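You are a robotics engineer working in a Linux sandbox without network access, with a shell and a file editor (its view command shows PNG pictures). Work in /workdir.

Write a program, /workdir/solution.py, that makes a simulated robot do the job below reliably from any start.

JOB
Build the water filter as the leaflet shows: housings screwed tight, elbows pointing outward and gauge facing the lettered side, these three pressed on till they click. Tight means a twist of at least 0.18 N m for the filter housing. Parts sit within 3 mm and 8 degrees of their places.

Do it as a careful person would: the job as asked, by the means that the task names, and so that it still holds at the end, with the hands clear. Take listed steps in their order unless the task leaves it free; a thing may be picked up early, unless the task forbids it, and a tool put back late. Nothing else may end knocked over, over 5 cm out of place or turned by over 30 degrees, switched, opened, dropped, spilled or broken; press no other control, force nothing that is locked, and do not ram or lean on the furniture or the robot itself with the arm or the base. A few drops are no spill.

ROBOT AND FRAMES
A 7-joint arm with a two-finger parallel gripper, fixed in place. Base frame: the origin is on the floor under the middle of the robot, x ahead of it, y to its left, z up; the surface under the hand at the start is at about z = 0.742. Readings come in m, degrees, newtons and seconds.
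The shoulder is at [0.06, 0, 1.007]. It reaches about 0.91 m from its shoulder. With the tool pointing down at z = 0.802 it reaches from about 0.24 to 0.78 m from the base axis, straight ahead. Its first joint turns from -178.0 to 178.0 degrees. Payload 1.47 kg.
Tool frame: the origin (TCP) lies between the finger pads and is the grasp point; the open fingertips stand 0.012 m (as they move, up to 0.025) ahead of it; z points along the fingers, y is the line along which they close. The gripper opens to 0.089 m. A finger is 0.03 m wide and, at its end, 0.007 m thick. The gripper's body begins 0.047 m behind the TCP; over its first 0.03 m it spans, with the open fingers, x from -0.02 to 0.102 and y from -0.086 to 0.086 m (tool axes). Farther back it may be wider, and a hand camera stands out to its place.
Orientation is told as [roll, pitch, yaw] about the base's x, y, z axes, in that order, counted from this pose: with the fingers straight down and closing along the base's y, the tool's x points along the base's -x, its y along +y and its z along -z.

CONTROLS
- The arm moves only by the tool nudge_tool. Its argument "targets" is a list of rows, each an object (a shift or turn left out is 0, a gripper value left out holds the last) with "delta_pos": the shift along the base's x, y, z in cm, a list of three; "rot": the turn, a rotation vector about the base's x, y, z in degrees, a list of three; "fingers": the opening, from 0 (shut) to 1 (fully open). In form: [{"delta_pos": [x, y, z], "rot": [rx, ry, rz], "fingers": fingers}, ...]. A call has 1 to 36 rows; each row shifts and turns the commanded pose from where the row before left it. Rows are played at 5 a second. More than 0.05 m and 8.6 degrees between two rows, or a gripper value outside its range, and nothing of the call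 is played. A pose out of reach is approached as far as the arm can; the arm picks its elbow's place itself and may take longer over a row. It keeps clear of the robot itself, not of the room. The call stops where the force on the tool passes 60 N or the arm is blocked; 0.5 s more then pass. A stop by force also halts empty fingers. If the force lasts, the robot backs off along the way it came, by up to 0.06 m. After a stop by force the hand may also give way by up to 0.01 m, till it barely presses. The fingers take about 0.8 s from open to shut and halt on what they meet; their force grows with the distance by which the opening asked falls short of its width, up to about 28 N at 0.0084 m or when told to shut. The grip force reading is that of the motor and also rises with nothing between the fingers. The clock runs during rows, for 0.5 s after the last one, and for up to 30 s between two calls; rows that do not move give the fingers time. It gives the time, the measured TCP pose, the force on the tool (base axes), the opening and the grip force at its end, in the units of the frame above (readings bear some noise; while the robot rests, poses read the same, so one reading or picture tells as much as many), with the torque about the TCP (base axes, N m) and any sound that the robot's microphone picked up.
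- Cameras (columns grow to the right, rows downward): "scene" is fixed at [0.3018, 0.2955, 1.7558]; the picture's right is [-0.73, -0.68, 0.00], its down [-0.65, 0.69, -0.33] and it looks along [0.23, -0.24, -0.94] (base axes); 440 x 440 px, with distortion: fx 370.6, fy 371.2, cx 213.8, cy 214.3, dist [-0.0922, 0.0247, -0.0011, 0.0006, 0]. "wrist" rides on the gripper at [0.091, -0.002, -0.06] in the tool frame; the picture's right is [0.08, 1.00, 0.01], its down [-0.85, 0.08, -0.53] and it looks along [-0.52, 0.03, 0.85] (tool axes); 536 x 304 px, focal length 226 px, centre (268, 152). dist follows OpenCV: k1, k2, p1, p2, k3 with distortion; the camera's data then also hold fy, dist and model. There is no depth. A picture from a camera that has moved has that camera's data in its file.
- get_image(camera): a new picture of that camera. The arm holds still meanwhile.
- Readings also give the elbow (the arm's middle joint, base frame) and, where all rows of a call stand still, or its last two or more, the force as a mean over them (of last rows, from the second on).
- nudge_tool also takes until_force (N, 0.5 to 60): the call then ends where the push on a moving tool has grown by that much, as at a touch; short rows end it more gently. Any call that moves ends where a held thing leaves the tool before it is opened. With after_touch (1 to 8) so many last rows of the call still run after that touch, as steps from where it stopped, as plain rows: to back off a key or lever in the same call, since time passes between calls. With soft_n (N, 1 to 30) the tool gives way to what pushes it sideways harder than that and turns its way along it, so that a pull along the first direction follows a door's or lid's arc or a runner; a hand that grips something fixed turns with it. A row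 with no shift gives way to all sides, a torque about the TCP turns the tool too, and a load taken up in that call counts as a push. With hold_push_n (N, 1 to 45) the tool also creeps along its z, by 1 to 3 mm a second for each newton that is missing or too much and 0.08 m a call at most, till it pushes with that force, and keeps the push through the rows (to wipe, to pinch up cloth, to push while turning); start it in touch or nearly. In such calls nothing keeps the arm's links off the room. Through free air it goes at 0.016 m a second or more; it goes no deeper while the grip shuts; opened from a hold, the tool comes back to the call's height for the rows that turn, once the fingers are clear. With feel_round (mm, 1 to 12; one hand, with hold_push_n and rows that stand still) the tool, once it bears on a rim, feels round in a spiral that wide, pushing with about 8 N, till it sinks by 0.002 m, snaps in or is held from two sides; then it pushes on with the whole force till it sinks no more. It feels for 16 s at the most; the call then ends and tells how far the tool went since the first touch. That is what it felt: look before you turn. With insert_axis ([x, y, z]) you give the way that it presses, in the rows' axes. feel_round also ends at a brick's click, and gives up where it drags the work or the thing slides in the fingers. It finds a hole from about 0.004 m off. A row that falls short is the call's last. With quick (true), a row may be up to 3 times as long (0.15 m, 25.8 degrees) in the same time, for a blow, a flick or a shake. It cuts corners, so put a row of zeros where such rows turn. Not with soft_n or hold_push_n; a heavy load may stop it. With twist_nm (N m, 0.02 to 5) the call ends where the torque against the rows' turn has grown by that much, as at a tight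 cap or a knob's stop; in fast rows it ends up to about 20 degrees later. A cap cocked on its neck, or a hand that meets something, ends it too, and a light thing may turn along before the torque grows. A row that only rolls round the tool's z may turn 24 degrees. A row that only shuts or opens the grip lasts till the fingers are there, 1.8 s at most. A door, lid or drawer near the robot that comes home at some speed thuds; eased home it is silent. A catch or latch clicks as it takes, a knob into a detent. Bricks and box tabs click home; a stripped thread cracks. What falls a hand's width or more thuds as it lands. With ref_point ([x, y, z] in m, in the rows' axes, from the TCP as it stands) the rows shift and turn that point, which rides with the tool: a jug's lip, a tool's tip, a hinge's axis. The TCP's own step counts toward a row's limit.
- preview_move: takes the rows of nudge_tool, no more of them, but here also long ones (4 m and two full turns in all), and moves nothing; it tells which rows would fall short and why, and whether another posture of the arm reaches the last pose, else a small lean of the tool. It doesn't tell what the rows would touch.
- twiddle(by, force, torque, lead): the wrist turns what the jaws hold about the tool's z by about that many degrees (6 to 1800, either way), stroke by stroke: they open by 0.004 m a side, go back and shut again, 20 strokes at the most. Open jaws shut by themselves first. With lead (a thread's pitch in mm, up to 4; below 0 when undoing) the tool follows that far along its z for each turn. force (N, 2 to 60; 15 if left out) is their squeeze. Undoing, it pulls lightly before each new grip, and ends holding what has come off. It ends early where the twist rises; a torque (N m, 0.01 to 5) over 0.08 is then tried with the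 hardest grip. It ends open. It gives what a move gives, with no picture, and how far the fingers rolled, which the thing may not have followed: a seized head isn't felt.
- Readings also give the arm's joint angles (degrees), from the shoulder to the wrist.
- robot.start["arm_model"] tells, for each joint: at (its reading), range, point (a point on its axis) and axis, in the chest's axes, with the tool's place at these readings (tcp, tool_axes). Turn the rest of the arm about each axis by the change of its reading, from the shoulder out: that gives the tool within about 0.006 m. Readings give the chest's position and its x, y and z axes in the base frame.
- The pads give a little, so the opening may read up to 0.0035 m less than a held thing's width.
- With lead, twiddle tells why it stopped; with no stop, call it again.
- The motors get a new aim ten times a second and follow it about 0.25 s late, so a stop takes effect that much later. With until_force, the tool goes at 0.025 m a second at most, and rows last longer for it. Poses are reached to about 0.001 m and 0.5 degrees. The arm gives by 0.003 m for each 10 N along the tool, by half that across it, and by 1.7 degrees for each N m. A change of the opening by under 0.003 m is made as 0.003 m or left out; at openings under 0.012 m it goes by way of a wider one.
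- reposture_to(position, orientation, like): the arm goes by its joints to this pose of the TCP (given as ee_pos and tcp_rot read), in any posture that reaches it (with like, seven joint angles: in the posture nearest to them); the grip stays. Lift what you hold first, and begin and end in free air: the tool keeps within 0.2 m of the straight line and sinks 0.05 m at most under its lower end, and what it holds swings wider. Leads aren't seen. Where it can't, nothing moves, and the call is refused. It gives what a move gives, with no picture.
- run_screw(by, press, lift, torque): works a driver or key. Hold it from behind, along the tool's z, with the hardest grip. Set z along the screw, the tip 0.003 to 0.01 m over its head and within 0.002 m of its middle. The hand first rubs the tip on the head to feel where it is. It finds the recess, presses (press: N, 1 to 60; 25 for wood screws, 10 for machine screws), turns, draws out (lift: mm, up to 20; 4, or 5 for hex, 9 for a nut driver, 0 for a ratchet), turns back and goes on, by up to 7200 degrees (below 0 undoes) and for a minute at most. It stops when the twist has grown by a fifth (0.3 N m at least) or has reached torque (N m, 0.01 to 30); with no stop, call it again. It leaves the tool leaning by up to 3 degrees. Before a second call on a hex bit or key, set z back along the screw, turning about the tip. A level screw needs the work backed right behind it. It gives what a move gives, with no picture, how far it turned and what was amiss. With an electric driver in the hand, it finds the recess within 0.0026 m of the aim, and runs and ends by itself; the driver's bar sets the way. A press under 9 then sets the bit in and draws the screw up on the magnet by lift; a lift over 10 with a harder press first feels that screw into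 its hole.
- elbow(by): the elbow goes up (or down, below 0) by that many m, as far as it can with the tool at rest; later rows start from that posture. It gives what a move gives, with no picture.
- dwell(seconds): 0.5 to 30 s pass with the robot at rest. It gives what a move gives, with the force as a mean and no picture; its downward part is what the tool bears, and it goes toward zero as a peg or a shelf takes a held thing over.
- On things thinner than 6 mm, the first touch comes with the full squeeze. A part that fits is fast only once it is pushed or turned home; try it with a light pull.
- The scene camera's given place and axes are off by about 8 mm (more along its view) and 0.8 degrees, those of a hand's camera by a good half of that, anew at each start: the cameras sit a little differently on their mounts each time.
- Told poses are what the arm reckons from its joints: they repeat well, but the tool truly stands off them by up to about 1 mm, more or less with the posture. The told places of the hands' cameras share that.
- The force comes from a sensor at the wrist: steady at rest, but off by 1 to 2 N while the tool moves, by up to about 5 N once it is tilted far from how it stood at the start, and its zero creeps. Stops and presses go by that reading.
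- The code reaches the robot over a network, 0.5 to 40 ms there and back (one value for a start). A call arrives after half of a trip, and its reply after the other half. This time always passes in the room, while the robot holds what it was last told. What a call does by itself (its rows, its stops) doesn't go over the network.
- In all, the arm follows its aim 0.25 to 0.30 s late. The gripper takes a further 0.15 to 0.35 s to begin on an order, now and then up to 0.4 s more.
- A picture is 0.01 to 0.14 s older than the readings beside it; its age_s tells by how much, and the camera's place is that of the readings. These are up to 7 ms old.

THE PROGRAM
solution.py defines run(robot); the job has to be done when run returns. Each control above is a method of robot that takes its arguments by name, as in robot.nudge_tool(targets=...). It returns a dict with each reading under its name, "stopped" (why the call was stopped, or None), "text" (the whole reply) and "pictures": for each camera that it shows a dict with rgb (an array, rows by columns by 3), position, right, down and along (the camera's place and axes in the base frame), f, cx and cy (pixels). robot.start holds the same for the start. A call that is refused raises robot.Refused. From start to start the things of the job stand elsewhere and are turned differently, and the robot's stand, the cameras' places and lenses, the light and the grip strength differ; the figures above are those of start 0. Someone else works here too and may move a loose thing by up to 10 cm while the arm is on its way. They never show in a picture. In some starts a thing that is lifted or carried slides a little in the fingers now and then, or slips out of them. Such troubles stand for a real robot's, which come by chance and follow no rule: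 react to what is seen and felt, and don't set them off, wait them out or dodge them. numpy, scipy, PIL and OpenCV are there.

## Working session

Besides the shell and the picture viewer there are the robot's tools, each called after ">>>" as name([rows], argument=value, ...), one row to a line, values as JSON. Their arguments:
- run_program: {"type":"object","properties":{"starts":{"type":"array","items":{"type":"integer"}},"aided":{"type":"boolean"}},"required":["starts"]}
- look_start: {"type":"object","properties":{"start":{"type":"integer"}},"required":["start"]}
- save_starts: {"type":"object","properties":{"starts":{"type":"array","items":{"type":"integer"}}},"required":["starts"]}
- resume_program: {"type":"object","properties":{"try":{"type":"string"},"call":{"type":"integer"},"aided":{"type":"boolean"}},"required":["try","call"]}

Start 0 reads:
t: 0.0
ee_pos: [0.4005, 0.2319, 1.0598]
tcp_rot: [0.0, 0.0, -0.1]
contact_force: [0.0, 0.0, 0.0]
ft_torque: [0.0, 0.0, 0.0]
gripper_width: 0.089
grip_force: 0.0
joint angles: [49.1, -13.5, -13.1, 115.4, -3.1, 77.7, -142.9]
elbow: [0.0571, -0.022, 1.304]
chest position: [0.0, -0.0001, 1.007]
chest axes: [[1.0, -0.0002, 0.0], [0.0002, 1.0, 0.0], [0.0, 0.0, 1.0]]
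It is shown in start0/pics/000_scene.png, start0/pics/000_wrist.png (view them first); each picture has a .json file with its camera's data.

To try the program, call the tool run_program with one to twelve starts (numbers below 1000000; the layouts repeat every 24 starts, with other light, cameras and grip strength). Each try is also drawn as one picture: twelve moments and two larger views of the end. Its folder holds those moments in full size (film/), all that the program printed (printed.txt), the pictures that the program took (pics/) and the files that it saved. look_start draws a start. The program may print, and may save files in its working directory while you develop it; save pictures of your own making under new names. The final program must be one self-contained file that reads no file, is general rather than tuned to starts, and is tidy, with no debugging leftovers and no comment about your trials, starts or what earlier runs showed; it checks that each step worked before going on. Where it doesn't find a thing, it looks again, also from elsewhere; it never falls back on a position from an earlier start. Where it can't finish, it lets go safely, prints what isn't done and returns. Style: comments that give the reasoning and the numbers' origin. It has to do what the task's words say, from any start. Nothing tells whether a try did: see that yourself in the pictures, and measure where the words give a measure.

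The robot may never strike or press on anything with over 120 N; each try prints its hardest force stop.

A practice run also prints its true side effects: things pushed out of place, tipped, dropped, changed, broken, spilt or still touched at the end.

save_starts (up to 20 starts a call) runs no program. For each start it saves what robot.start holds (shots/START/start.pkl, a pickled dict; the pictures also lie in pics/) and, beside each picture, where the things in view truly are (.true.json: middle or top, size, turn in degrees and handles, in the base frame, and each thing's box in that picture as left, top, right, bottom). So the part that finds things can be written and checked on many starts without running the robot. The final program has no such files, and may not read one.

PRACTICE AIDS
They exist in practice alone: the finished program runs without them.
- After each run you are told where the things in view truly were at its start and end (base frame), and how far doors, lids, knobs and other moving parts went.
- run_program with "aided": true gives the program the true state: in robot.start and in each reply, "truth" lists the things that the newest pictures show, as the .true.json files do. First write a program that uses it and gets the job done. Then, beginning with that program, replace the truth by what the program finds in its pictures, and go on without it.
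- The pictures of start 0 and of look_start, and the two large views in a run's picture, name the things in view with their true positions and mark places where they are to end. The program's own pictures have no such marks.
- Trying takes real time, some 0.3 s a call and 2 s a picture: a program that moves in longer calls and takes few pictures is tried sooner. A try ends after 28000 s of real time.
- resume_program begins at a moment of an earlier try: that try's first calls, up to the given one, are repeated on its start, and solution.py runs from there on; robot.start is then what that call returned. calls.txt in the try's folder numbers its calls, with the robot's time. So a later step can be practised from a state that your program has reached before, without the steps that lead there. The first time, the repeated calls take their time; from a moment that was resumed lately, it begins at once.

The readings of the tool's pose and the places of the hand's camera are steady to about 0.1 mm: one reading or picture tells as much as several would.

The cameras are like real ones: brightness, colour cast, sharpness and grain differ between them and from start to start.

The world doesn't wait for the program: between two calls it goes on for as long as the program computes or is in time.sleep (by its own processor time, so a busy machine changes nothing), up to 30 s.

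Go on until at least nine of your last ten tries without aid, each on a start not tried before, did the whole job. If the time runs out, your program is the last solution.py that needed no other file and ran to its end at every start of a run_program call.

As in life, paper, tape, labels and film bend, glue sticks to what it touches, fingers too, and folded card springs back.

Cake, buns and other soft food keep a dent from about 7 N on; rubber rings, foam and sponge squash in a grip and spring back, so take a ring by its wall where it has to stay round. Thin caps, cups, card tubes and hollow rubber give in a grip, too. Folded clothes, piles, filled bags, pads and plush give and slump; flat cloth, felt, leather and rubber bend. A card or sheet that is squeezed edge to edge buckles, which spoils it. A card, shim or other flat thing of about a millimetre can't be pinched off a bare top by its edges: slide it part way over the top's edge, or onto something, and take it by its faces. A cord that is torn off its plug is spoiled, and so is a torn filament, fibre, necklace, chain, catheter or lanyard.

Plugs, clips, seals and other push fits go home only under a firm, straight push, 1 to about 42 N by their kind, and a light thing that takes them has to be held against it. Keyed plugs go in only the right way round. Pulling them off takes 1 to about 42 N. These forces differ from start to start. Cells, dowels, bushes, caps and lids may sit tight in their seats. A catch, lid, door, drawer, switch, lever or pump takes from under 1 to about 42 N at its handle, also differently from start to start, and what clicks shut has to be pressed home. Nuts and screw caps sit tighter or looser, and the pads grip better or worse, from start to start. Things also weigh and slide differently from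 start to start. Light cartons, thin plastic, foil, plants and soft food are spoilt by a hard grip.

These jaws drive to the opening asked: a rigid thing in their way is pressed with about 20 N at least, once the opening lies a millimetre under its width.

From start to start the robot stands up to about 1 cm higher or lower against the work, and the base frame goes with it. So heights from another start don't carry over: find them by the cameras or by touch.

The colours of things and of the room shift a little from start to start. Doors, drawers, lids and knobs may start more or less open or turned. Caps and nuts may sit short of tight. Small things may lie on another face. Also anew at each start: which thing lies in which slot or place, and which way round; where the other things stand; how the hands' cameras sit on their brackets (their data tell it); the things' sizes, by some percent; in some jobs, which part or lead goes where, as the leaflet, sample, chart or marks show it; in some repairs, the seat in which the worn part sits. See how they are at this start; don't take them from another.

```bash
cd /workdir; ls -laR . | head -50; cat start0/pics/*.json; nproc; python3 -c "import cv2,scipy,numpy;print(cv2.__version__,scipy.__version__,numpy.__version__)"
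```

```text
.:
total 16
drwxr-xr-x  4 agent agent 4096 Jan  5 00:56 .
drwxr-xr-x 22 root  root  4096 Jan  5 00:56 ..
drwxr-xr-x  2 agent agent 4096 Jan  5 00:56 pics
drwxr-xr-x  3 agent agent 4096 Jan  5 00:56 start0

./pics:
total 8
drwxr-xr-x 2 agent agent 4096 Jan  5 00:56 .
drwxr-xr-x 4 agent agent 4096 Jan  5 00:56 ..

./start0:
total 12
drwxr-xr-x 3 agent agent 4096 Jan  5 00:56 .
drwxr-xr-x 4 agent agent 4096 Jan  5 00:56 ..
drwxr-xr-x 2 agent agent 4096 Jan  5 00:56 pics

./start0/pics:
total 584
drwxr-xr-x 2 agent agent   4096 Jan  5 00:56 .
drwxr-xr-x 3 agent agent   4096 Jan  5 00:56 ..
-rw-r--r-- 1 agent agent    278 Jan  1  1970 000_scene.json
-rw-r--r-- 1 agent agent 343403 Jan  1  1970 000_scene.png
-rw-r--r-- 1 agent agent    198 Jan  1  1970 000_wrist.json
-rw-r--r-- 1 agent agent 233554 Jan  1  1970 000_wrist.png
{"position": [0.3018, 0.2955, 1.7558], "right": [-0.7292, -0.6843, 0.0], "down": [-0.6454, 0.6877, -0.3326], "along": [0.2276, -0.2425, -0.9431], "f": 370.6, "cx": 213.8, "cy": 214.3, "fy": 371.2, "dist": [-0.0922, 0.0247, -0.0011, 0.0006, 0], "model": "radial", "age_s": 0.082}{"position": [0.3101, 0.2296, 1.1199], "right": [-0.0803, 0.9967, -0.0109], "down": [0.8478, 0.0741, 0.5251], "along": [0.5241, 0.0329, -0.851], "f": 226.1, "cx": 268.0, "cy": 152.0, "age_s": 0.076}2
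4.12.0 1.16.1 2.3.5
```

View /workdir/start0/pics/000_scene.png

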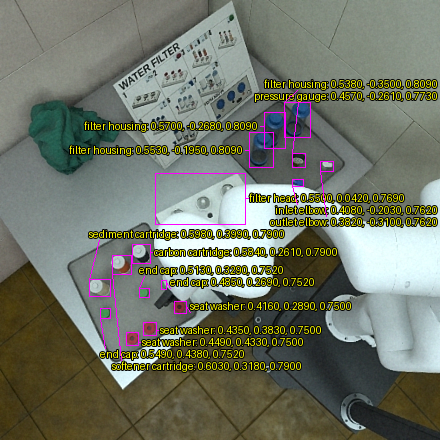

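View /workdir/start0/pics/000_wrist.png

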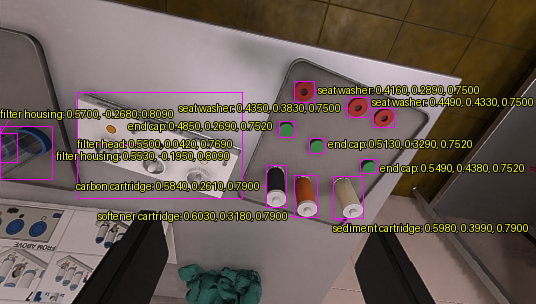

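>>> save_starts(starts=[0,1,2,3,4,5,6,7,8,9,10,11])

```text
shots/0: start.pkl, pics/000_scene.true.json, pics/000_wrist.true.json
shots/1: start.pkl, pics/000_scene.true.json, pics/000_wrist.true.json
shots/2: start.pkl, pics/000_scene.true.json, pics/000_wrist.true.json
shots/3: start.pkl, pics/000_scene.true.json, pics/000_wrist.true.json
shots/4: start.pkl, pics/000_scene.true.json, pics/000_wrist.true.json
shots/5: start.pkl, pics/000_scene.true.json, pics/000_wrist.true.json
shots/6: start.pkl, pics/000_scene.true.json, pics/000_wrist.true.json
shots/7: start.pkl, pics/000_scene.true.json, pics/000_wrist.true.json
shots/8: start.pkl, pics/000_scene.true.json, pics/000_wrist.true.json
shots/9: start.pkl, pics/000_scene.true.json, pics/000_wrist.true.json
shots/10: start.pkl, pics/000_scene.true.json, pics/000_wrist.true.json
shots/11: start.pkl, pics/000_scene.true.json, pics/000_wrist.true.json
```

>>> look_start(start=1)

```text
t: 0.0
ee_pos: [0.442, -0.1379, 0.9877]
tcp_rot: [0.1, -0.1, 0.1]
contact_force: [0.0, 0.0, 0.0]
ft_torque: [0.0, 0.0, 0.0]
gripper_width: 0.0887
grip_force: 0.1
joint angles: [-105.4, -47.3, 65.8, 123.8, 42.6, 82.8, 124.4]
elbow: [0.159, 0.1809, 1.222]
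chest position: [0.0, 0.0, 1.007]
chest axes: [[1.0, 0.0002, 0.0], [-0.0002, 1.0, 0.0], [0.0, 0.0, 1.0]]
pictures: runs/002_start1/pics/000_scene.png, runs/002_start1/pics/000_wrist.png
```

```bash
cd /workdir; cat shots/0/pics/000_scene.true.json; echo; ls shots/0/pics; python3 -c "
import pickle
s=pickle.load(open('shots/0/start.pkl','rb'))
for k,v in s.items():
    if k!='pictures': print(k,v)
    else:
        for c,p in v.items(): print(c,{a:(b if a!='rgb' else b.shape) for a,b in p.items()})
"
```

```text
{"time_s": 0.0, "things": [{"name": "filter head", "centre": [0.55, 0.042, 0.769], "size": [0.277, 0.12, 0.054], "yaw": -108.0, "tilt": 0, "foot_top_z": [0.742, 0.796], "box": [155, 173, 245, 224]}, {"name": "seat washer", "centre": [0.449, 0.433, 0.75], "size": [0.032, 0.03, 0.008], "yaw": -41.0, "tilt": 0, "foot_top_z": [0.746, 0.754], "box": [126, 332, 138, 345]}, {"name": "end cap", "centre": [0.549, 0.438, 0.752], "size": [0.026, 0.026, 0.013], "yaw": 29.0, "tilt": 0, "foot_top_z": [0.746, 0.759], "box": [100, 308, 110, 318]}, {"name": "sediment cartridge", "centre": [0.598, 0.399, 0.79], "size": [0.035, 0.035, 0.088], "yaw": -73.0, "tilt": 0, "foot_top_z": [0.746, 0.833], "box": [89, 279, 110, 296]}, {"name": "seat washer", "centre": [0.435, 0.383, 0.75], "size": [0.032, 0.03, 0.008], "yaw": 31.0, "tilt": 0, "foot_top_z": [0.746, 0.754], "box": [143, 322, 156, 335]}, {"name": "end cap", "centre": [0.513, 0.329, 0.752], "size": [0.026, 0.026, 0.013], "yaw": 12.0, "tilt": 0, "foot_top_z": [0.746, 0.759], "box": [139, 288, 149, 297]}, {"name": "carbon cartridge", "centre": [0.584, 0.261, 0.79], "size": [0.035, 0.035, 0.088], "yaw": -106.0, "tilt": 0, "foot_top_z": [0.746, 0.833], "box": [132, 244, 150, 263]}, {"name": "seat washer", "centre": [0.416, 0.289, 0.75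], "size": [0.032, 0.03, 0.008], "yaw": -171.0, "tilt": 0, "foot_top_z": [0.746, 0.754], "box": [174, 301, 186, 313]}, {"name": "end cap", "centre": [0.485, 0.269, 0.752], "size": [0.026, 0.026, 0.013], "yaw": 19.0, "tilt": 0, "foot_top_z": [0.746, 0.759], "box": [161, 280, 166, 289]}, {"name": "softener cartridge", "centre": [0.603, 0.318, 0.79], "size": [0.035, 0.035, 0.088], "yaw": 103.0, "tilt": 0, "foot_top_z": [0.746, 0.833], "box": [112, 255, 131, 274]}, {"name": "inlet elbow", "centre": [0.408, -0.203, 0.762], "size": [0.029, 0.02, 0.032], "yaw": -170.0, "tilt": 0, "foot_top_z": [0.746, 0.777], "box": [292, 179, 303, 186]}, {"name": "outlet elbow", "centre": [0.382, -0.31, 0.762], "size": [0.029, 0.02, 0.032], "yaw": -136.0, "tilt": 0, "foot_top_z": [0.746, 0.777], "box": [320, 161, 333, 171]}, {"name": "filter housing", "centre": [0.553, -0.195, 0.809], "size": [0.055, 0.055, 0.126], "yaw": 63.0, "tilt": 0, "foot_top_z": [0.746, 0.872], "box": [249, 132, 273, 167]}, {"name": "pressure gauge", "centre": [0.457, -0.261, 0.773], "size": [0.037, 0.022, 0.055], "yaw": -153.0, "tilt": 0, "foot_top_z": [0.746, 0.801], "box": [292, 153, 305, 167]}, {"name": "filter housing", "centre": [0.57, -0.268, 0.809], "size": [0.055, 0.055, 0.126], "yaw": 112.0, "tilt": 0, "foot_top_z": [0.746, 0.872], "box": [264, 112, 285, 148]}, {"name": "filter housing", "centre": [0.538, -0.35, 0.809], "size": [0.055, 0.055, 0.126], "yaw": 125.0, "tilt": 0, "foot_top_z": [0.746, 0.872], "box": [284, 102, 310, 137]}]}
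000_scene.json
000_scene.png
000_scene.true.json
000_wrist.json
000_wrist.png
000_wrist.true.json
stopped None
text t: 0.0
ee_pos: [0.4005, 0.2319, 1.0598]
tcp_rot: [0.0, 0.0, -0.1]
contact_force: [0.0, 0.0, 0.0]
ft_torque: [0.0, 0.0, 0.0]
gripper_width: 0.089
grip_force: 0.0
joint angles: [49.1, -13.5, -13.1, 115.4, -3.1, 77.7, -142.9]
elbow: [0.0571, -0.022, 1.304]
chest position: [0.0, -0.0001, 1.007]
chest axes: [[1.0, -0.0002, 0.0], [0.0002, 1.0, 0.0], [0.0, 0.0, 1.0]]
t 0.0
ee_pos [0.4005, 0.2319, 1.0598]
tcp_rot [0.0, 0.0, -0.1]
contact_force [0.0, 0.0, 0.0]
ft_torque [0.0, 0.0, 0.0]
gripper_width 0.089
grip_force 0.0
joint angles [49.1, -13.5, -13.1, 115.4, -3.1, 77.7, -142.9]
elbow [0.0571, -0.022, 1.304]
chest position [0.0, -0.0001, 1.007]
chest axes [[1.0, -0.0002, 0.0], [0.0002, 1.0, 0.0], [0.0, 0.0, 1.0]]
scene {'position': array([0.3018, 0.2955, 1.7558]), 'right': array([-0.7292, -0.6843,  0.    ]), 'down': array([-0.6454,  0.6877, -0.3326]), 'along': array([ 0.2276, -0.2425, -0.9431]), 'f': 370.6, 'cx': 213.8, 'cy': 214.3, 'fy': 371.2, 'dist': array([-0.0922,  0.0247, -0.0011,  0.0006,  0.    ]), 'model': 'radial', 'age_s': 0.082, 'rgb': (440, 440, 3)}
wrist {'position': array([0.3101, 0.2296, 1.1199]), 'right': array([-0.0803,  0.9967, -0.0109]), 'down': array([0.8478, 0.0741, 0.5251]), 'along': array([ 0.5241,  0.0329, -0.851 ]), 'f': 226.1, 'cx': 268.0, 'cy': 152.0, 'age_s': 0.076, 'rgb': (304, 536, 3)}
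arm_model {'at': [49.06, -13.46, -13.07, 115.41, -3.07, 77.7, -142.95], 'range': [[-175.0, 175.0], [-116.0, 118.0], [-175.0, 175.0], [-3.0, 181.0], [-175.0, 175.0], [-95.0, 178.0], [-175.0, 175.0]], 'point': [[0.06, 0.0, 0.0], [0.06, 0.0, 0.0], [0.0153, -0.0515, 0.2849], [0.0569, -0.0217, 0.2969], [0.3398, 0.1862, 0.2997], [0.3398, 0.1862, 0.2997], [0.4005, 0.232, 0.2027]], 'axis': [[0.0, 0.0, 1.0], [-0.7554, 0.6552, 0.0], [-0.1526, -0.1759, 0.9725], [-0.5918, 0.8044, 0.0526], [0.7804, 0.5881, -0.2125], [-0.6018, 0.7987, 0.0003], [0.0002, 0.0006, -1.0]], 'slides': [False, False, False, False, False, False, False], 'tcp': [0.4005, 0.2321, 0.0529], 'tool_axes': [[-1.0, 0.001, -0.0002], [0.001, 1.0, 0.0006], [0.0002, 0.0006, -1.0]]}
```

```bash
cd /workdir; mkdir -p tmp; python3 -c "
import pickle,numpy as np
from PIL import Image
ims=[pickle.load(open(f'shots/{i}/start.pkl','rb'))['pictures']['scene']['rgb'] for i in range(12)]
print([i.shape for i in ims])
Image.fromarray(np.vstack([np.hstack(ims[r*4:r*4+4]) for r in range(3)])).save('tmp/scenes.png')
Image.fromarray(ims[0]).resize((1320,1320),Image.LANCZOS).save('tmp/s0.png')
ims=[pickle.load(open(f'shots/{i}/start.pkl','rb'))['pictures']['wrist']['rgb'] for i in range(12)]
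Image.fromarray(np.vstack([np.hstack(ims[r*3:r*3+3]) for r in range(4)])).save('tmp/wrists.png')
"
```

```text
[(440, 440, 3), (440, 440, 3), (440, 440, 3), (440, 440, 3), (440, 440, 3), (440, 440, 3), (440, 440, 3), (440, 440, 3), (440, 440, 3), (440, 440, 3), (440, 440, 3), (440, 440, 3)]
```

View /workdir/tmp/scenes.png

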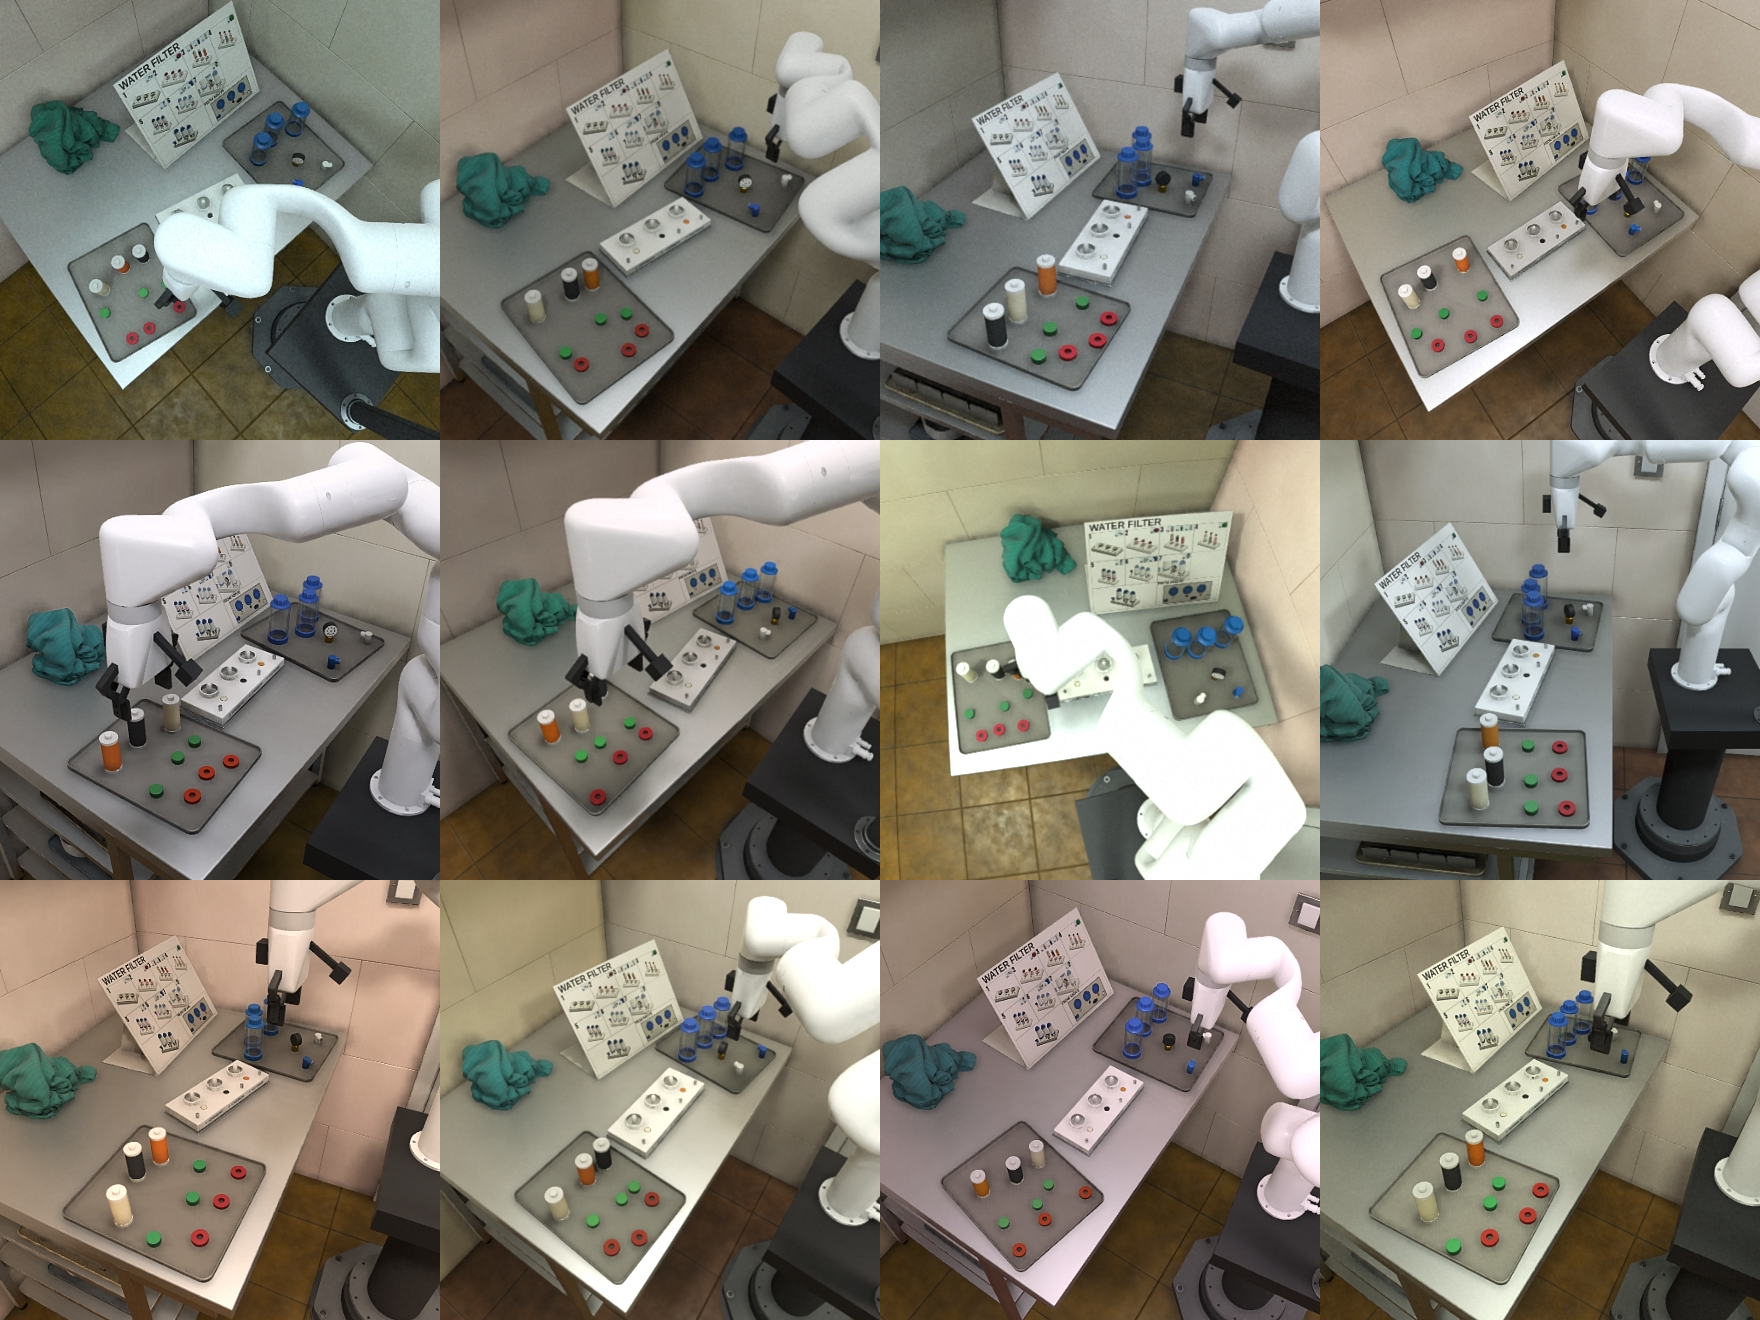

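View /workdir/tmp/s0.png

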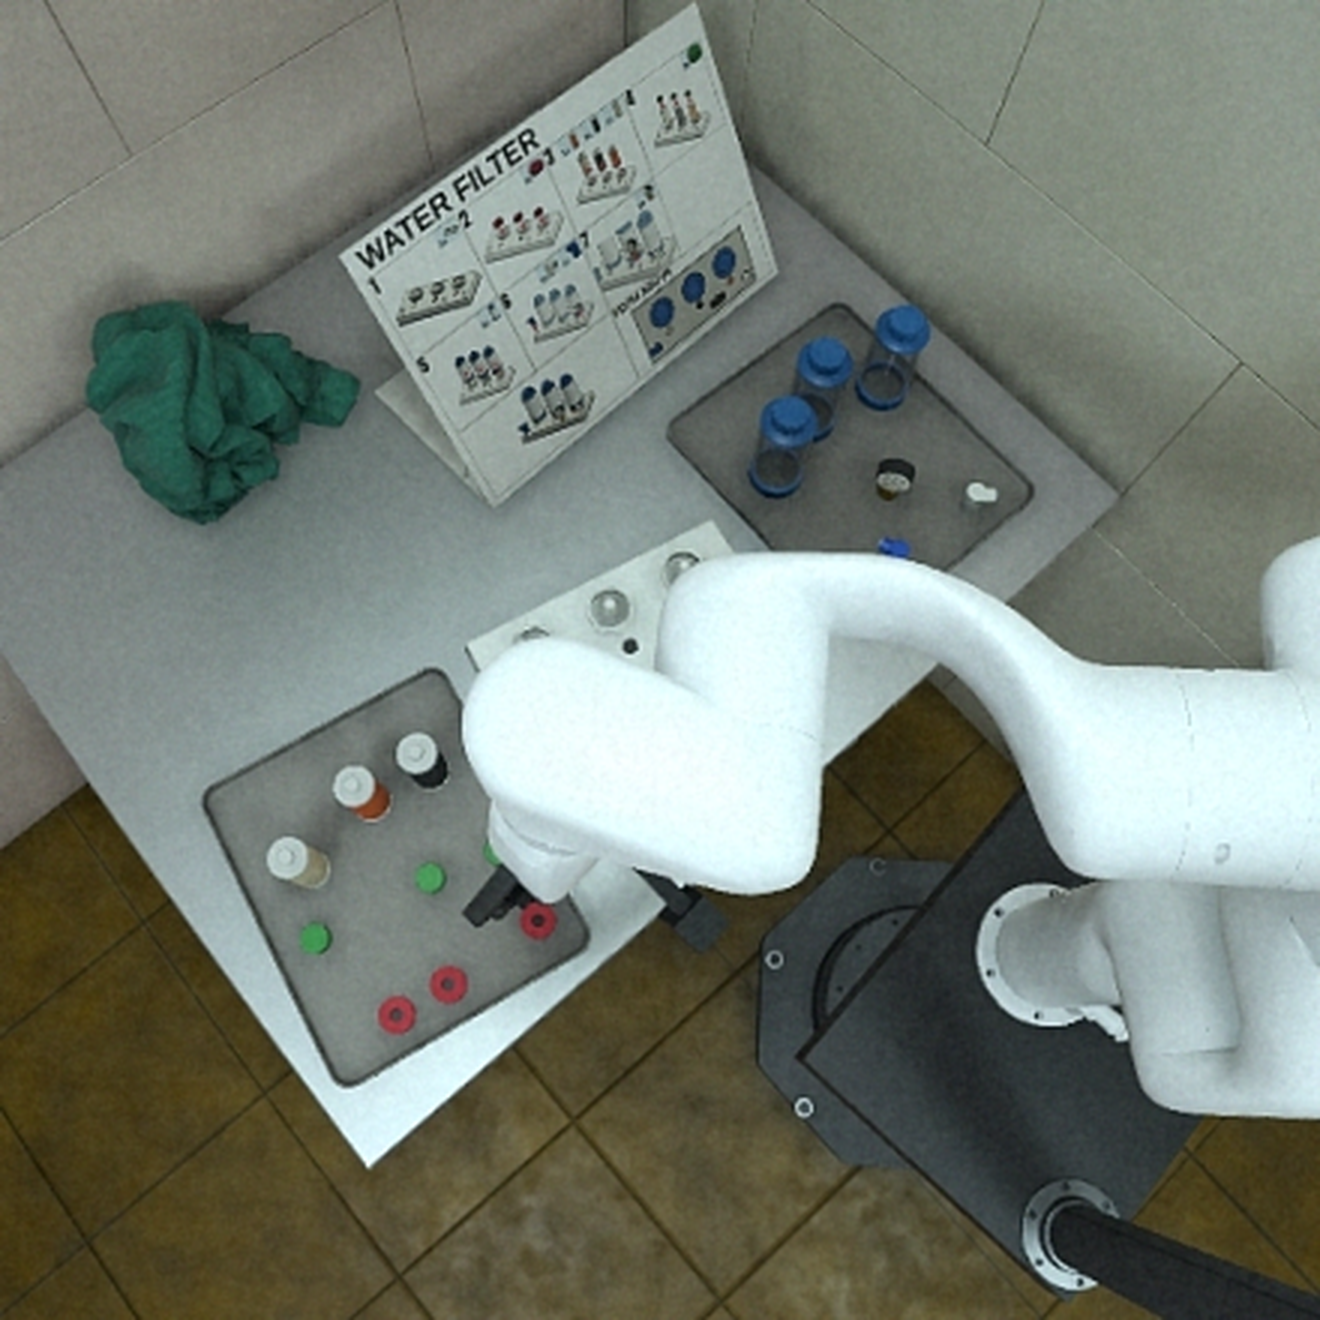

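View /workdir/tmp/wrists.png

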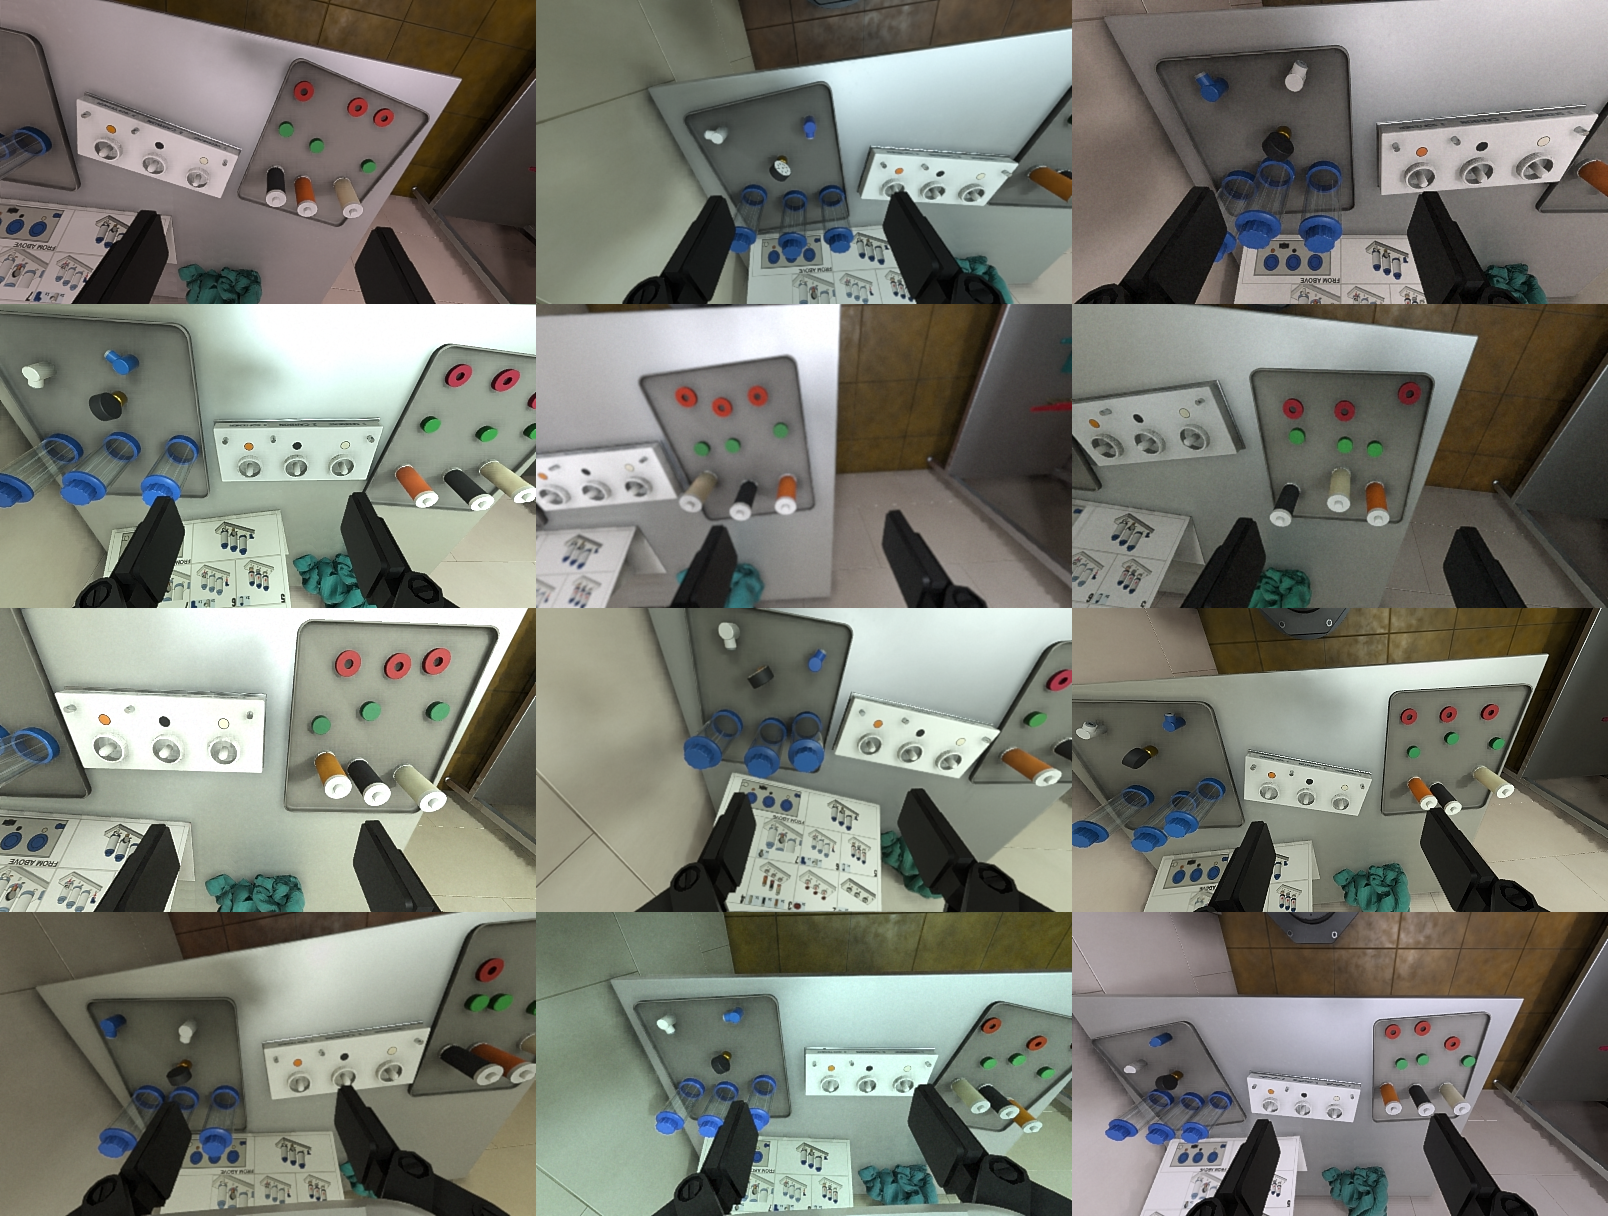

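```bash
cd /workdir; python3 -c "
import json,pickle,numpy as np
from collections import defaultdict
D=defaultdict(list)
for i in range(12):
    s=pickle.load(open(f'shots/{i}/start.pkl','rb'))
    w=s['pictures']['wrist']
    print(i,s['ee_pos'],s['tcp_rot'],s['joint angles'],np.round(w['position']-s['ee_pos'],4),w['along'],w['right'],w['f'],w.get('dist'),s['pictures']['scene']['position'], s['chest position'])
    seen=set()
    for c in ('scene','wrist'):
        for t in json.load(open(f'shots/{i}/pics/000_{c}.true.json'))['things']:
            k=(t['name'],tuple(t['centre']))
            if k in seen: continue
            seen.add(k)
            D[t['name']].append((i,t))
for n,l in D.items():
    print(n,len(l))
    c=np.array([t['centre'] for i,t in l]); print('  centre',c.min(0),c.max(0))
    c=np.array([t['size'] for i,t in l]); print('  size',c.min(0),c.max(0))
    print('  tilt',set(t['tilt'] for i,t in l), set(k for i,t in l for k in t))
    if n in('filter head','inlet elbow','outlet elbow','pressure gauge'):
        print('  ',[(i,t['yaw']) for i,t in l])
    if n=='filter head': print([t['foot_top_z'] for i,t in l])
"
```

```text
0 [0.4005, 0.2319, 1.0598] [0.0, 0.0, -0.1] [49.1, -13.5, -13.1, 115.4, -3.1, 77.7, -142.9] [-0.0904 -0.0023  0.0601] [ 0.5241  0.0329 -0.851 ] [-0.0803  0.9967 -0.0109] 226.1 None [0.3018 0.2955 1.7558] [0.0, -0.0001, 1.007]
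1 [0.442, -0.1379, 0.9877] [0.1, -0.1, 0.1] [-105.4, -47.3, 65.8, 123.8, 42.6, 82.8, 124.4] [-0.0823 -0.0021  0.0599] [ 0.5199 -0.0147 -0.8541] [ 2.810e-02  9.996e-01 -2.000e-04] 184.3 None [-0.0551  0.8024  1.7561] [0.0, 0.0, 1.007]
2 [0.424, -0.1856, 1.0052] [0.0, 0.0, 0.0] [-43.5, -13.5, 15.0, 124.3, 3.7, 68.8, 149.8] [-0.0903  0.0051  0.0651] [ 0.5697  0.0327 -0.8212] [-0.0412  0.9991  0.0112] 228.2 None [0.0472 1.0227 1.5362] [0.0001, 0.0001, 1.0069]
3 [0.415, -0.0042, 1.0281] [0.0, -0.1, 0.1] [75.4, -51.2, -52.7, 127.2, -38.3, 89.7, -144.0] [-0.0903  0.0023  0.0614] [ 5.772e-01  6.000e-04 -8.166e-01] [0.0181 0.9997 0.0135] 219.9 None [0.1116 0.4241 1.6557] [-0.0001, 0.0, 1.007]
4 [0.4262, 0.3217, 1.0328] [0.1, 0.0, -0.1] [39.4, 1.6, 1.9, 104.2, 0.0, 74.2, -138.6] [-0.0937  0.0021  0.064 ] [ 0.472  -0.0116 -0.8816] [0.091  0.9953 0.0357] 196.1 None [-0.0594  0.8115  1.5631] [-0.0001, 0.0001, 1.0069]
5 [0.3782, 0.3566, 1.0299] [0.0, 0.0, 0.0] [45.7, -0.1, 2.5, 106.7, 0.0, 73.5, -131.7] [-0.0926 -0.0007  0.0647] [ 0.5172 -0.0546 -0.8542] [ 0.0107  0.9983 -0.0573] 220.5 None [0.049  0.6473 1.4788] [0.0001, -0.0001, 1.0071]
6 [0.4595, 0.1935, 1.022] [-0.1, 0.0, -0.2] [34.9, -6.6, -8.6, 115.0, -1.1, 71.6, -153.1] [-0.0879  0.0007  0.0631] [ 0.473   0.0027 -0.881 ] [0.0205 0.9997 0.0141] 225.0 None [0.2104 0.1638 1.7771] [-0.0001, 0.0002, 1.0069]
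7 [0.4257, -0.1645, 1.0679] [0.0, 0.0, 0.0] [-39.2, -15.6, 12.9, 116.0, 3.5, 79.2, 152.6] [-0.0839  0.0005  0.0623] [ 0.5578 -0.0517 -0.8283] [ 0.059   0.998  -0.0226] 189.7 None [0.4649 1.1271 1.6481] [0.0, 0.0001, 1.0072]
8 [0.4203, 0.0868, 1.0512] [0.2, 0.0, -0.2] [86.5, -42.8, -52.1, 121.9, -32.3, 88.0, -135.5] [-0.0867 -0.0037  0.0641] [ 0.4704  0.0411 -0.8815] [0.039  0.997  0.0673] 190.4 None [0.2299 0.7639 1.3704] [0.0, -0.0001, 1.0067]
9 [0.4496, -0.1102, 1.0157] [0.0, 0.0, 0.0] [-101.3, -46.9, 63.1, 120.4, 40.7, 86.5, 129.1] [-0.0859  0.0047  0.0653] [ 0.5155 -0.0324 -0.8563] [0.1008 0.9947 0.0231] 192.3 None [0.1857 0.6152 1.5407] [-0.0, 0.0, 1.0068]
10 [0.3738, -0.1179, 1.0707] [0.0, 0.0, 0.0] [-85.3, -44.7, 43.3, 124.3, 28.8, 91.3, 129.2] [-0.0862 -0.0061  0.0658] [ 0.5577 -0.069  -0.8272] [ 0.1198  0.9928 -0.002 ] 210.4 None [0.2078 0.7317 1.8972] [0.0002, 0.0001, 1.007]
11 [0.3723, 0.1214, 1.0898] [0.0, 0.0, -0.1] [69.7, -35.7, -34.0, 122.0, -19.0, 88.8, -138.6] [-0.0954 -0.0029  0.066 ] [ 0.4903 -0.0311 -0.871 ] [ 0.058   0.9983 -0.003 ] 189.4 None [0.2296 0.6821 1.4379] [-0.0, 0.0001, 1.007]
filter head 12
  centre [ 0.441 -0.095  0.761] [0.613 0.118 0.777]
  size [0.277 0.12  0.054] [0.314 0.136 0.062]
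  tilt {0} {'size', 'box', 'name', 'yaw', 'centre', 'tilt', 'foot_top_z'}
   [(0, -108.0), (1, -96.0), (2, -82.0), (3, -90.0), (4, -90.0), (5, -83.0), (6, -93.0), (7, -105.0), (8, -107.0), (9, -88.0), (10, -97.0), (11, -100.0)]
[[0.742, 0.796], [0.733, 0.788], [0.745, 0.806], [0.748, 0.804], [0.744, 0.802], [0.739, 0.795], [0.737, 0.795], [0.746, 0.807], [0.735, 0.79], [0.737, 0.798], [0.747, 0.802], [0.741, 0.797]]
seat washer 36
  centre [0.381 0.13  0.741] [0.562 0.497 0.756]
  size [0.032 0.03  0.008] [0.036 0.034 0.01 ]
  tilt {0} {'size', 'box', 'name', 'yaw', 'centre', 'tilt', 'foot_top_z'}
end cap 36
  centre [0.455 0.126 0.744] [0.629 0.504 0.758]
  size [0.026 0.026 0.013] [0.03  0.03  0.015]
  tilt {0} {'size', 'box', 'name', 'yaw', 'centre', 'tilt', 'foot_top_z'}
sediment cartridge 12
  centre [0.536 0.115 0.782] [0.642 0.489 0.8  ]
  size [0.035 0.035 0.088] [0.039 0.039 0.1  ]
  tilt {0} {'size', 'box', 'name', 'yaw', 'centre', 'tilt', 'foot_top_z'}
carbon cartridge 12
  centre [0.572 0.195 0.782] [0.667 0.451 0.8  ]
  size [0.035 0.035 0.088] [0.039 0.039 0.1  ]
  tilt {0} {'size', 'box', 'name', 'yaw', 'centre', 'tilt', 'foot_top_z'}
softener cartridge 12
  centre [0.557 0.227 0.782] [0.72 0.4  0.8 ]
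  size [0.035 0.035 0.088] [0.039 0.039 0.1  ]
  tilt {0} {'size', 'box', 'name', 'yaw', 'centre', 'tilt', 'foot_top_z'}
inlet elbow 12
  centre [ 0.338 -0.38   0.753] [ 0.487 -0.133  0.768]
  size [0.029 0.02  0.032] [0.032 0.022 0.036]
  tilt {0} {'size', 'box', 'name', 'yaw', 'centre', 'tilt', 'foot_top_z'}
   [(0, -170.0), (1, -179.0), (2, 25.0), (3, 45.0), (4, 11.0), (5, 144.0), (6, -36.0), (7, -37.0), (8, -14.0), (9, 152.0), (10, 92.0), (11, 113.0)]
outlet elbow 12
  centre [ 0.329 -0.47   0.753] [ 0.497 -0.207  0.768]
  size [0.029 0.02  0.032] [0.032 0.022 0.036]
  tilt {0} {'size', 'box', 'name', 'yaw', 'centre', 'tilt', 'foot_top_z'}
   [(0, -136.0), (1, -103.0), (2, 156.0), (3, -32.0), (4, 0.0), (5, -154.0), (6, -55.0), (7, -3.0), (8, 136.0), (9, -29.0), (10, 10.0), (11, -72.0)]
filter housing 36
  centre [ 0.458 -0.501  0.802] [ 0.677 -0.086  0.822]
  size [0.055 0.055 0.126] [0.063 0.063 0.143]
  tilt {0} {'size', 'box', 'name', 'yaw', 'centre', 'tilt', 'foot_top_z'}
pressure gauge 12
  centre [ 0.367 -0.419  0.765] [ 0.566 -0.19   0.781]
  size [0.037 0.022 0.055] [0.042 0.025 0.063]
  tilt {0} {'size', 'box', 'name', 'yaw', 'centre', 'tilt', 'foot_top_z'}
   [(0, -153.0), (1, -129.0), (2, 50.0), (3, 12.0), (4, -141.0), (5, -56.0), (6, -125.0), (7, -66.0), (8, -39.0), (9, 96.0), (10, 19.0), (11, 8.0)]
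```

View /workdir/runs/002_start1/pics/000_scene.png

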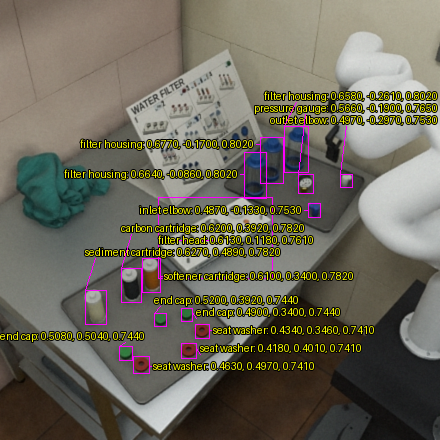

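```bash
cd /workdir; mkdir -p dev; cat > dev/lib0.py <<'EOF'
import numpy as np, cv2, pickle, json
from scipy.spatial.transform import Rotation as Rot
R0=np.diag([-1.,1.,-1.])
def ray(p,uv):
    uv=np.atleast_2d(np.asarray(uv,float))
    if p.get('dist') is not None:
        K=np.array([[p['f'],0,p['cx']],[0,p['fy'],p['cy']],[0,0,1]])
        n=cv2.undistortPoints(uv[:,None],K,np.asarray(p['dist'],float))[:,0]
    else: n=(uv-[p['cx'],p['cy']])/p['f']
    return n[:,:1]*p['right']+n[:,1:]*p['down']+p['along']
def onplane(p,uv,z):
    d=ray(p,uv); return p['position']+d*((z-p['position'][2])/d[:,2:])
def proj(p,X):
    d=np.asarray(X)-p['position']
    z=d@p['along']; x=d@p['right']/z; y=d@p['down']/z
    if p.get('dist') is not None:
        k1,k2,p1,p2,k3=p['dist']; r=x*x+y*y; g=1+k1*r+k2*r*r+k3*r**3
        x,y=x*g+2*p1*x*y+p2*(r+2*x*x),y*g+p1*(r+2*y*y)+2*p2*x*y
    return np.stack([p['cx']+p['f']*x,p['cy']+p.get('fy',p['f'])*y],-1)
class Arm:
    def __init__(s,robot):
        s.r=robot; s.last=robot.start; s.sync(); s.n=0; s.log=[]
    def sync(s):
        s.p=np.array(s.last['ee_pos']); s.R=Rot.from_euler('xyz',s.last['tcp_rot'],degrees=True)
    def rows(s,p,R,step=0.045,ang=8.0,p0=None,R0=None):
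        p0=s.p if p0 is None else p0; R0=s.R if R0 is None else R0
        d=np.asarray(p)-p0; rv=(R*R0.inv()).as_rotvec(degrees=True)
        n=max(1,int(np.ceil(max(np.linalg.norm(d)/step,np.linalg.norm(rv)/ang))))
        return [dict(delta_pos=(d/n*100).tolist(),rot=(rv/n).tolist()) for i in range(n)]
    def go(s,p,rpy=None,fingers=None,step=0.045,still=0,**kw):
        R=s.R if rpy is None else (rpy if isinstance(rpy,Rot) else Rot.from_euler('xyz',rpy,degrees=True))
        rows=s.rows(p,R,step)+[{} for i in range(still)]
        if fingers is not None: rows[0]['fingers']=fingers
        for i in range(0,len(rows),36):
            s.last=s.r.nudge_tool(targets=rows[i:i+36],**kw)
            if s.last['stopped']: break
        if s.last['stopped'] or kw: s.sync()
        else: s.p=np.array(p,float); s.R=R
        return s.last
    def pic(s,name,cam='wrist'):
        r=s.r.get_image(camera=cam)
        pickle.dump(r,open(f'{name}.pkl','wb'))
        return r
EOF
python3 -c "
import sys; sys.path.insert(0,'dev')
from lib0 import *
s=pickle.load(open('shots/0/start.pkl','rb'))
p=s['pictures']['scene']
print(onplane(p,[(165,168),(258,92),(126,129),(372,164),(123,388),(0,156)],0.742))
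print(onplane(p,[(113,85),(232,2)],0.742+0.26))
"
cat dev/lib0.py > solution.py; cat >> solution.py <<'EOF'
def run(robot):
    a=Arm(robot)
    r=a.go([0.5,0.04,1.0],[0,0,0]); print(r['text'], r.keys(), r['pictures'].keys())
    r=a.pic('a0'); print(r['text'])
    r=a.go([0.55,0.04,0.86],[0,0,-18]); a.pic('a1')
    r=a.go([0.60,0.025,0.86],[0,30,-18]); a.pic('a2')
    r=a.go([0.575,0.03,0.83],[0,0,-18]); a.pic('a3')
    r=a.go([0.47,0.06,0.83],[0,-20,-18]); a.pic('a4')
    r=a.go([0.5,0.0,0.95],[0,-20,0]);
    r=a.go([0.62,-0.08,0.95],[0,-35,0]); a.pic('a5'); print(r['text'])
    a.pic('a6','scene')
EOF
```

```text
[[ 0.75682802  0.02772089  0.742     ]
 [ 0.73359393 -0.37889971  0.742     ]
 [ 0.94778668  0.01658777  0.742     ]
 [ 0.30156647 -0.42115512  0.742     ]
 [ 0.3944651   0.53499482  0.742     ]
 [ 1.17592516  0.3572765   0.742     ]]
[[ 0.90287768  0.02457959  1.002     ]
 [ 0.87687414 -0.39135705  1.002     ]]
```

>>> run_program(starts=[0], aided=true)

```text
start 0: the program ran to its end; ended at 12 s after 14 calls; force stops 0; side effects: none; picture: runs/003_start0/film.png
truly, at the start (base frame, m): filter head middle [0.55, 0.042, 0.769], turned -108.0 degrees; seat washer middle [0.449, 0.433, 0.75], turned -41.0 degrees; end cap middle [0.549, 0.438, 0.752], turned 29.0 degrees; sediment cartridge middle [0.598, 0.399, 0.79], turned -73.0 degrees; seat washer middle [0.435, 0.383, 0.75], turned 31.0 degrees; end cap middle [0.513, 0.329, 0.752], turned 12.0 degrees; carbon cartridge middle [0.584, 0.261, 0.79], turned -106.0 degrees; seat washer middle [0.416, 0.289, 0.75], turned -171.0 degrees; end cap middle [0.485, 0.269, 0.752], turned 19.0 degrees; softener cartridge middle [0.603, 0.318, 0.79], turned 103.0 degrees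; inlet elbow middle [0.408, -0.203, 0.762], turned -170.0 degrees; outlet elbow middle [0.382, -0.31, 0.762], turned -136.0 degrees; filter housing middle [0.553, -0.195, 0.809], turned 63.0 degrees; pressure gauge middle [0.457, -0.261, 0.773], turned -153.0 degrees; filter housing middle [0.57, -0.268, 0.809], turned 112.0 degrees; filter housing middle [0.538, -0.35, 0.809], turned 125.0 degrees
truly, at the end (base frame, m): filter head middle [0.55, 0.042, 0.769], turned -108.0 degrees; seat washer middle [0.449, 0.433, 0.75], turned -41.0 degrees; end cap middle [0.549, 0.438, 0.752], turned 29.0 degrees; sediment cartridge middle [0.598, 0.399, 0.79], turned -73.0 degrees; seat washer middle [0.435, 0.383, 0.75], turned 31.0 degrees; end cap middle [0.513, 0.329, 0.752], turned 12.0 degrees; carbon cartridge middle [0.584, 0.261, 0.79], turned -106.0 degrees; seat washer middle [0.416, 0.289, 0.75], turned -171.0 degrees; end cap middle [0.485, 0.269, 0.752], turned 19.0 degrees; softener cartridge middle [0.603, 0.318, 0.79], turned 103.0 degrees; inlet elbow middle [0.408, -0.203, 0.762], turned -170.0 degrees; outlet elbow middle [0.382, -0.31, 0.762], turned -136.0 degrees; filter housing middle [0.553, -0.195, 0.809], turned 63.0 degrees; filter housing middle [0.538, -0.35, 0.809], turned 125.0 degrees; water filter leaflet middle [0.821, -0.184, 0.874], turned -93.0 degrees; parts tray middle [0.506, -0.259, 0.749], turned -97.0 degrees
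t: 1.6
ee_pos: [0.5004, 0.0401, 1.0001]
tcp_rot: [0.1, 0.1, 0.0]
contact_force: [0.1, -0.2, 0.0]
ft_torque: [0.04, 0.01, 0.01]
gripper_width: 0.089
grip_force: 0.0
joint angles: [37.3, -7.4, -30.6, 118.4, -3.9, 68.0, -171.6]
elbow: [0.0821, -0.0171, 1.3031]
joints allow a turn about the tool's z of: [350.0, 0.0]
chest position: [0.0, -0.0001, 1.007]
chest axes: [[1.0, -0.0001, 0.0], [0.0001, 1.0, 0.0], [0.0, 0.0, 1.0]] dict_keys(['stopped', 'text', 't', 'ee_pos', 'tcp_rot', 'contact_force', 'ft_torque', 'gripper_width', 'grip_force', 'joint angles', 'elbow', "joints allow a turn about the tool's z of", 'chest position', 'chest axes', 'truth', 'pictures']) dict_keys([])
taken
t: 11.5
ee_pos: [0.62, -0.0803, 0.9499]
tcp_rot: [0.1, -34.9, 0.0]
contact_force: [-0.1, 0.0, 0.0]
ft_torque: [0.02, 0.02, -0.01]
gripper_width: 0.089
grip_force: 0.1
joint angles: [91.0, -17.5, -101.2, 130.3, -34.6, 14.1, -164.9]
elbow: [0.1128, -0.0971, 1.283]
joints allow a turn about the tool's z of: [360.0, -30.0]
chest position: [0.0, -0.0001, 1.007]
chest axes: [[1.0, 0.0, 0.0], [0.0, 1.0, 0.0], [0.0, 0.0, 1.0]]
```

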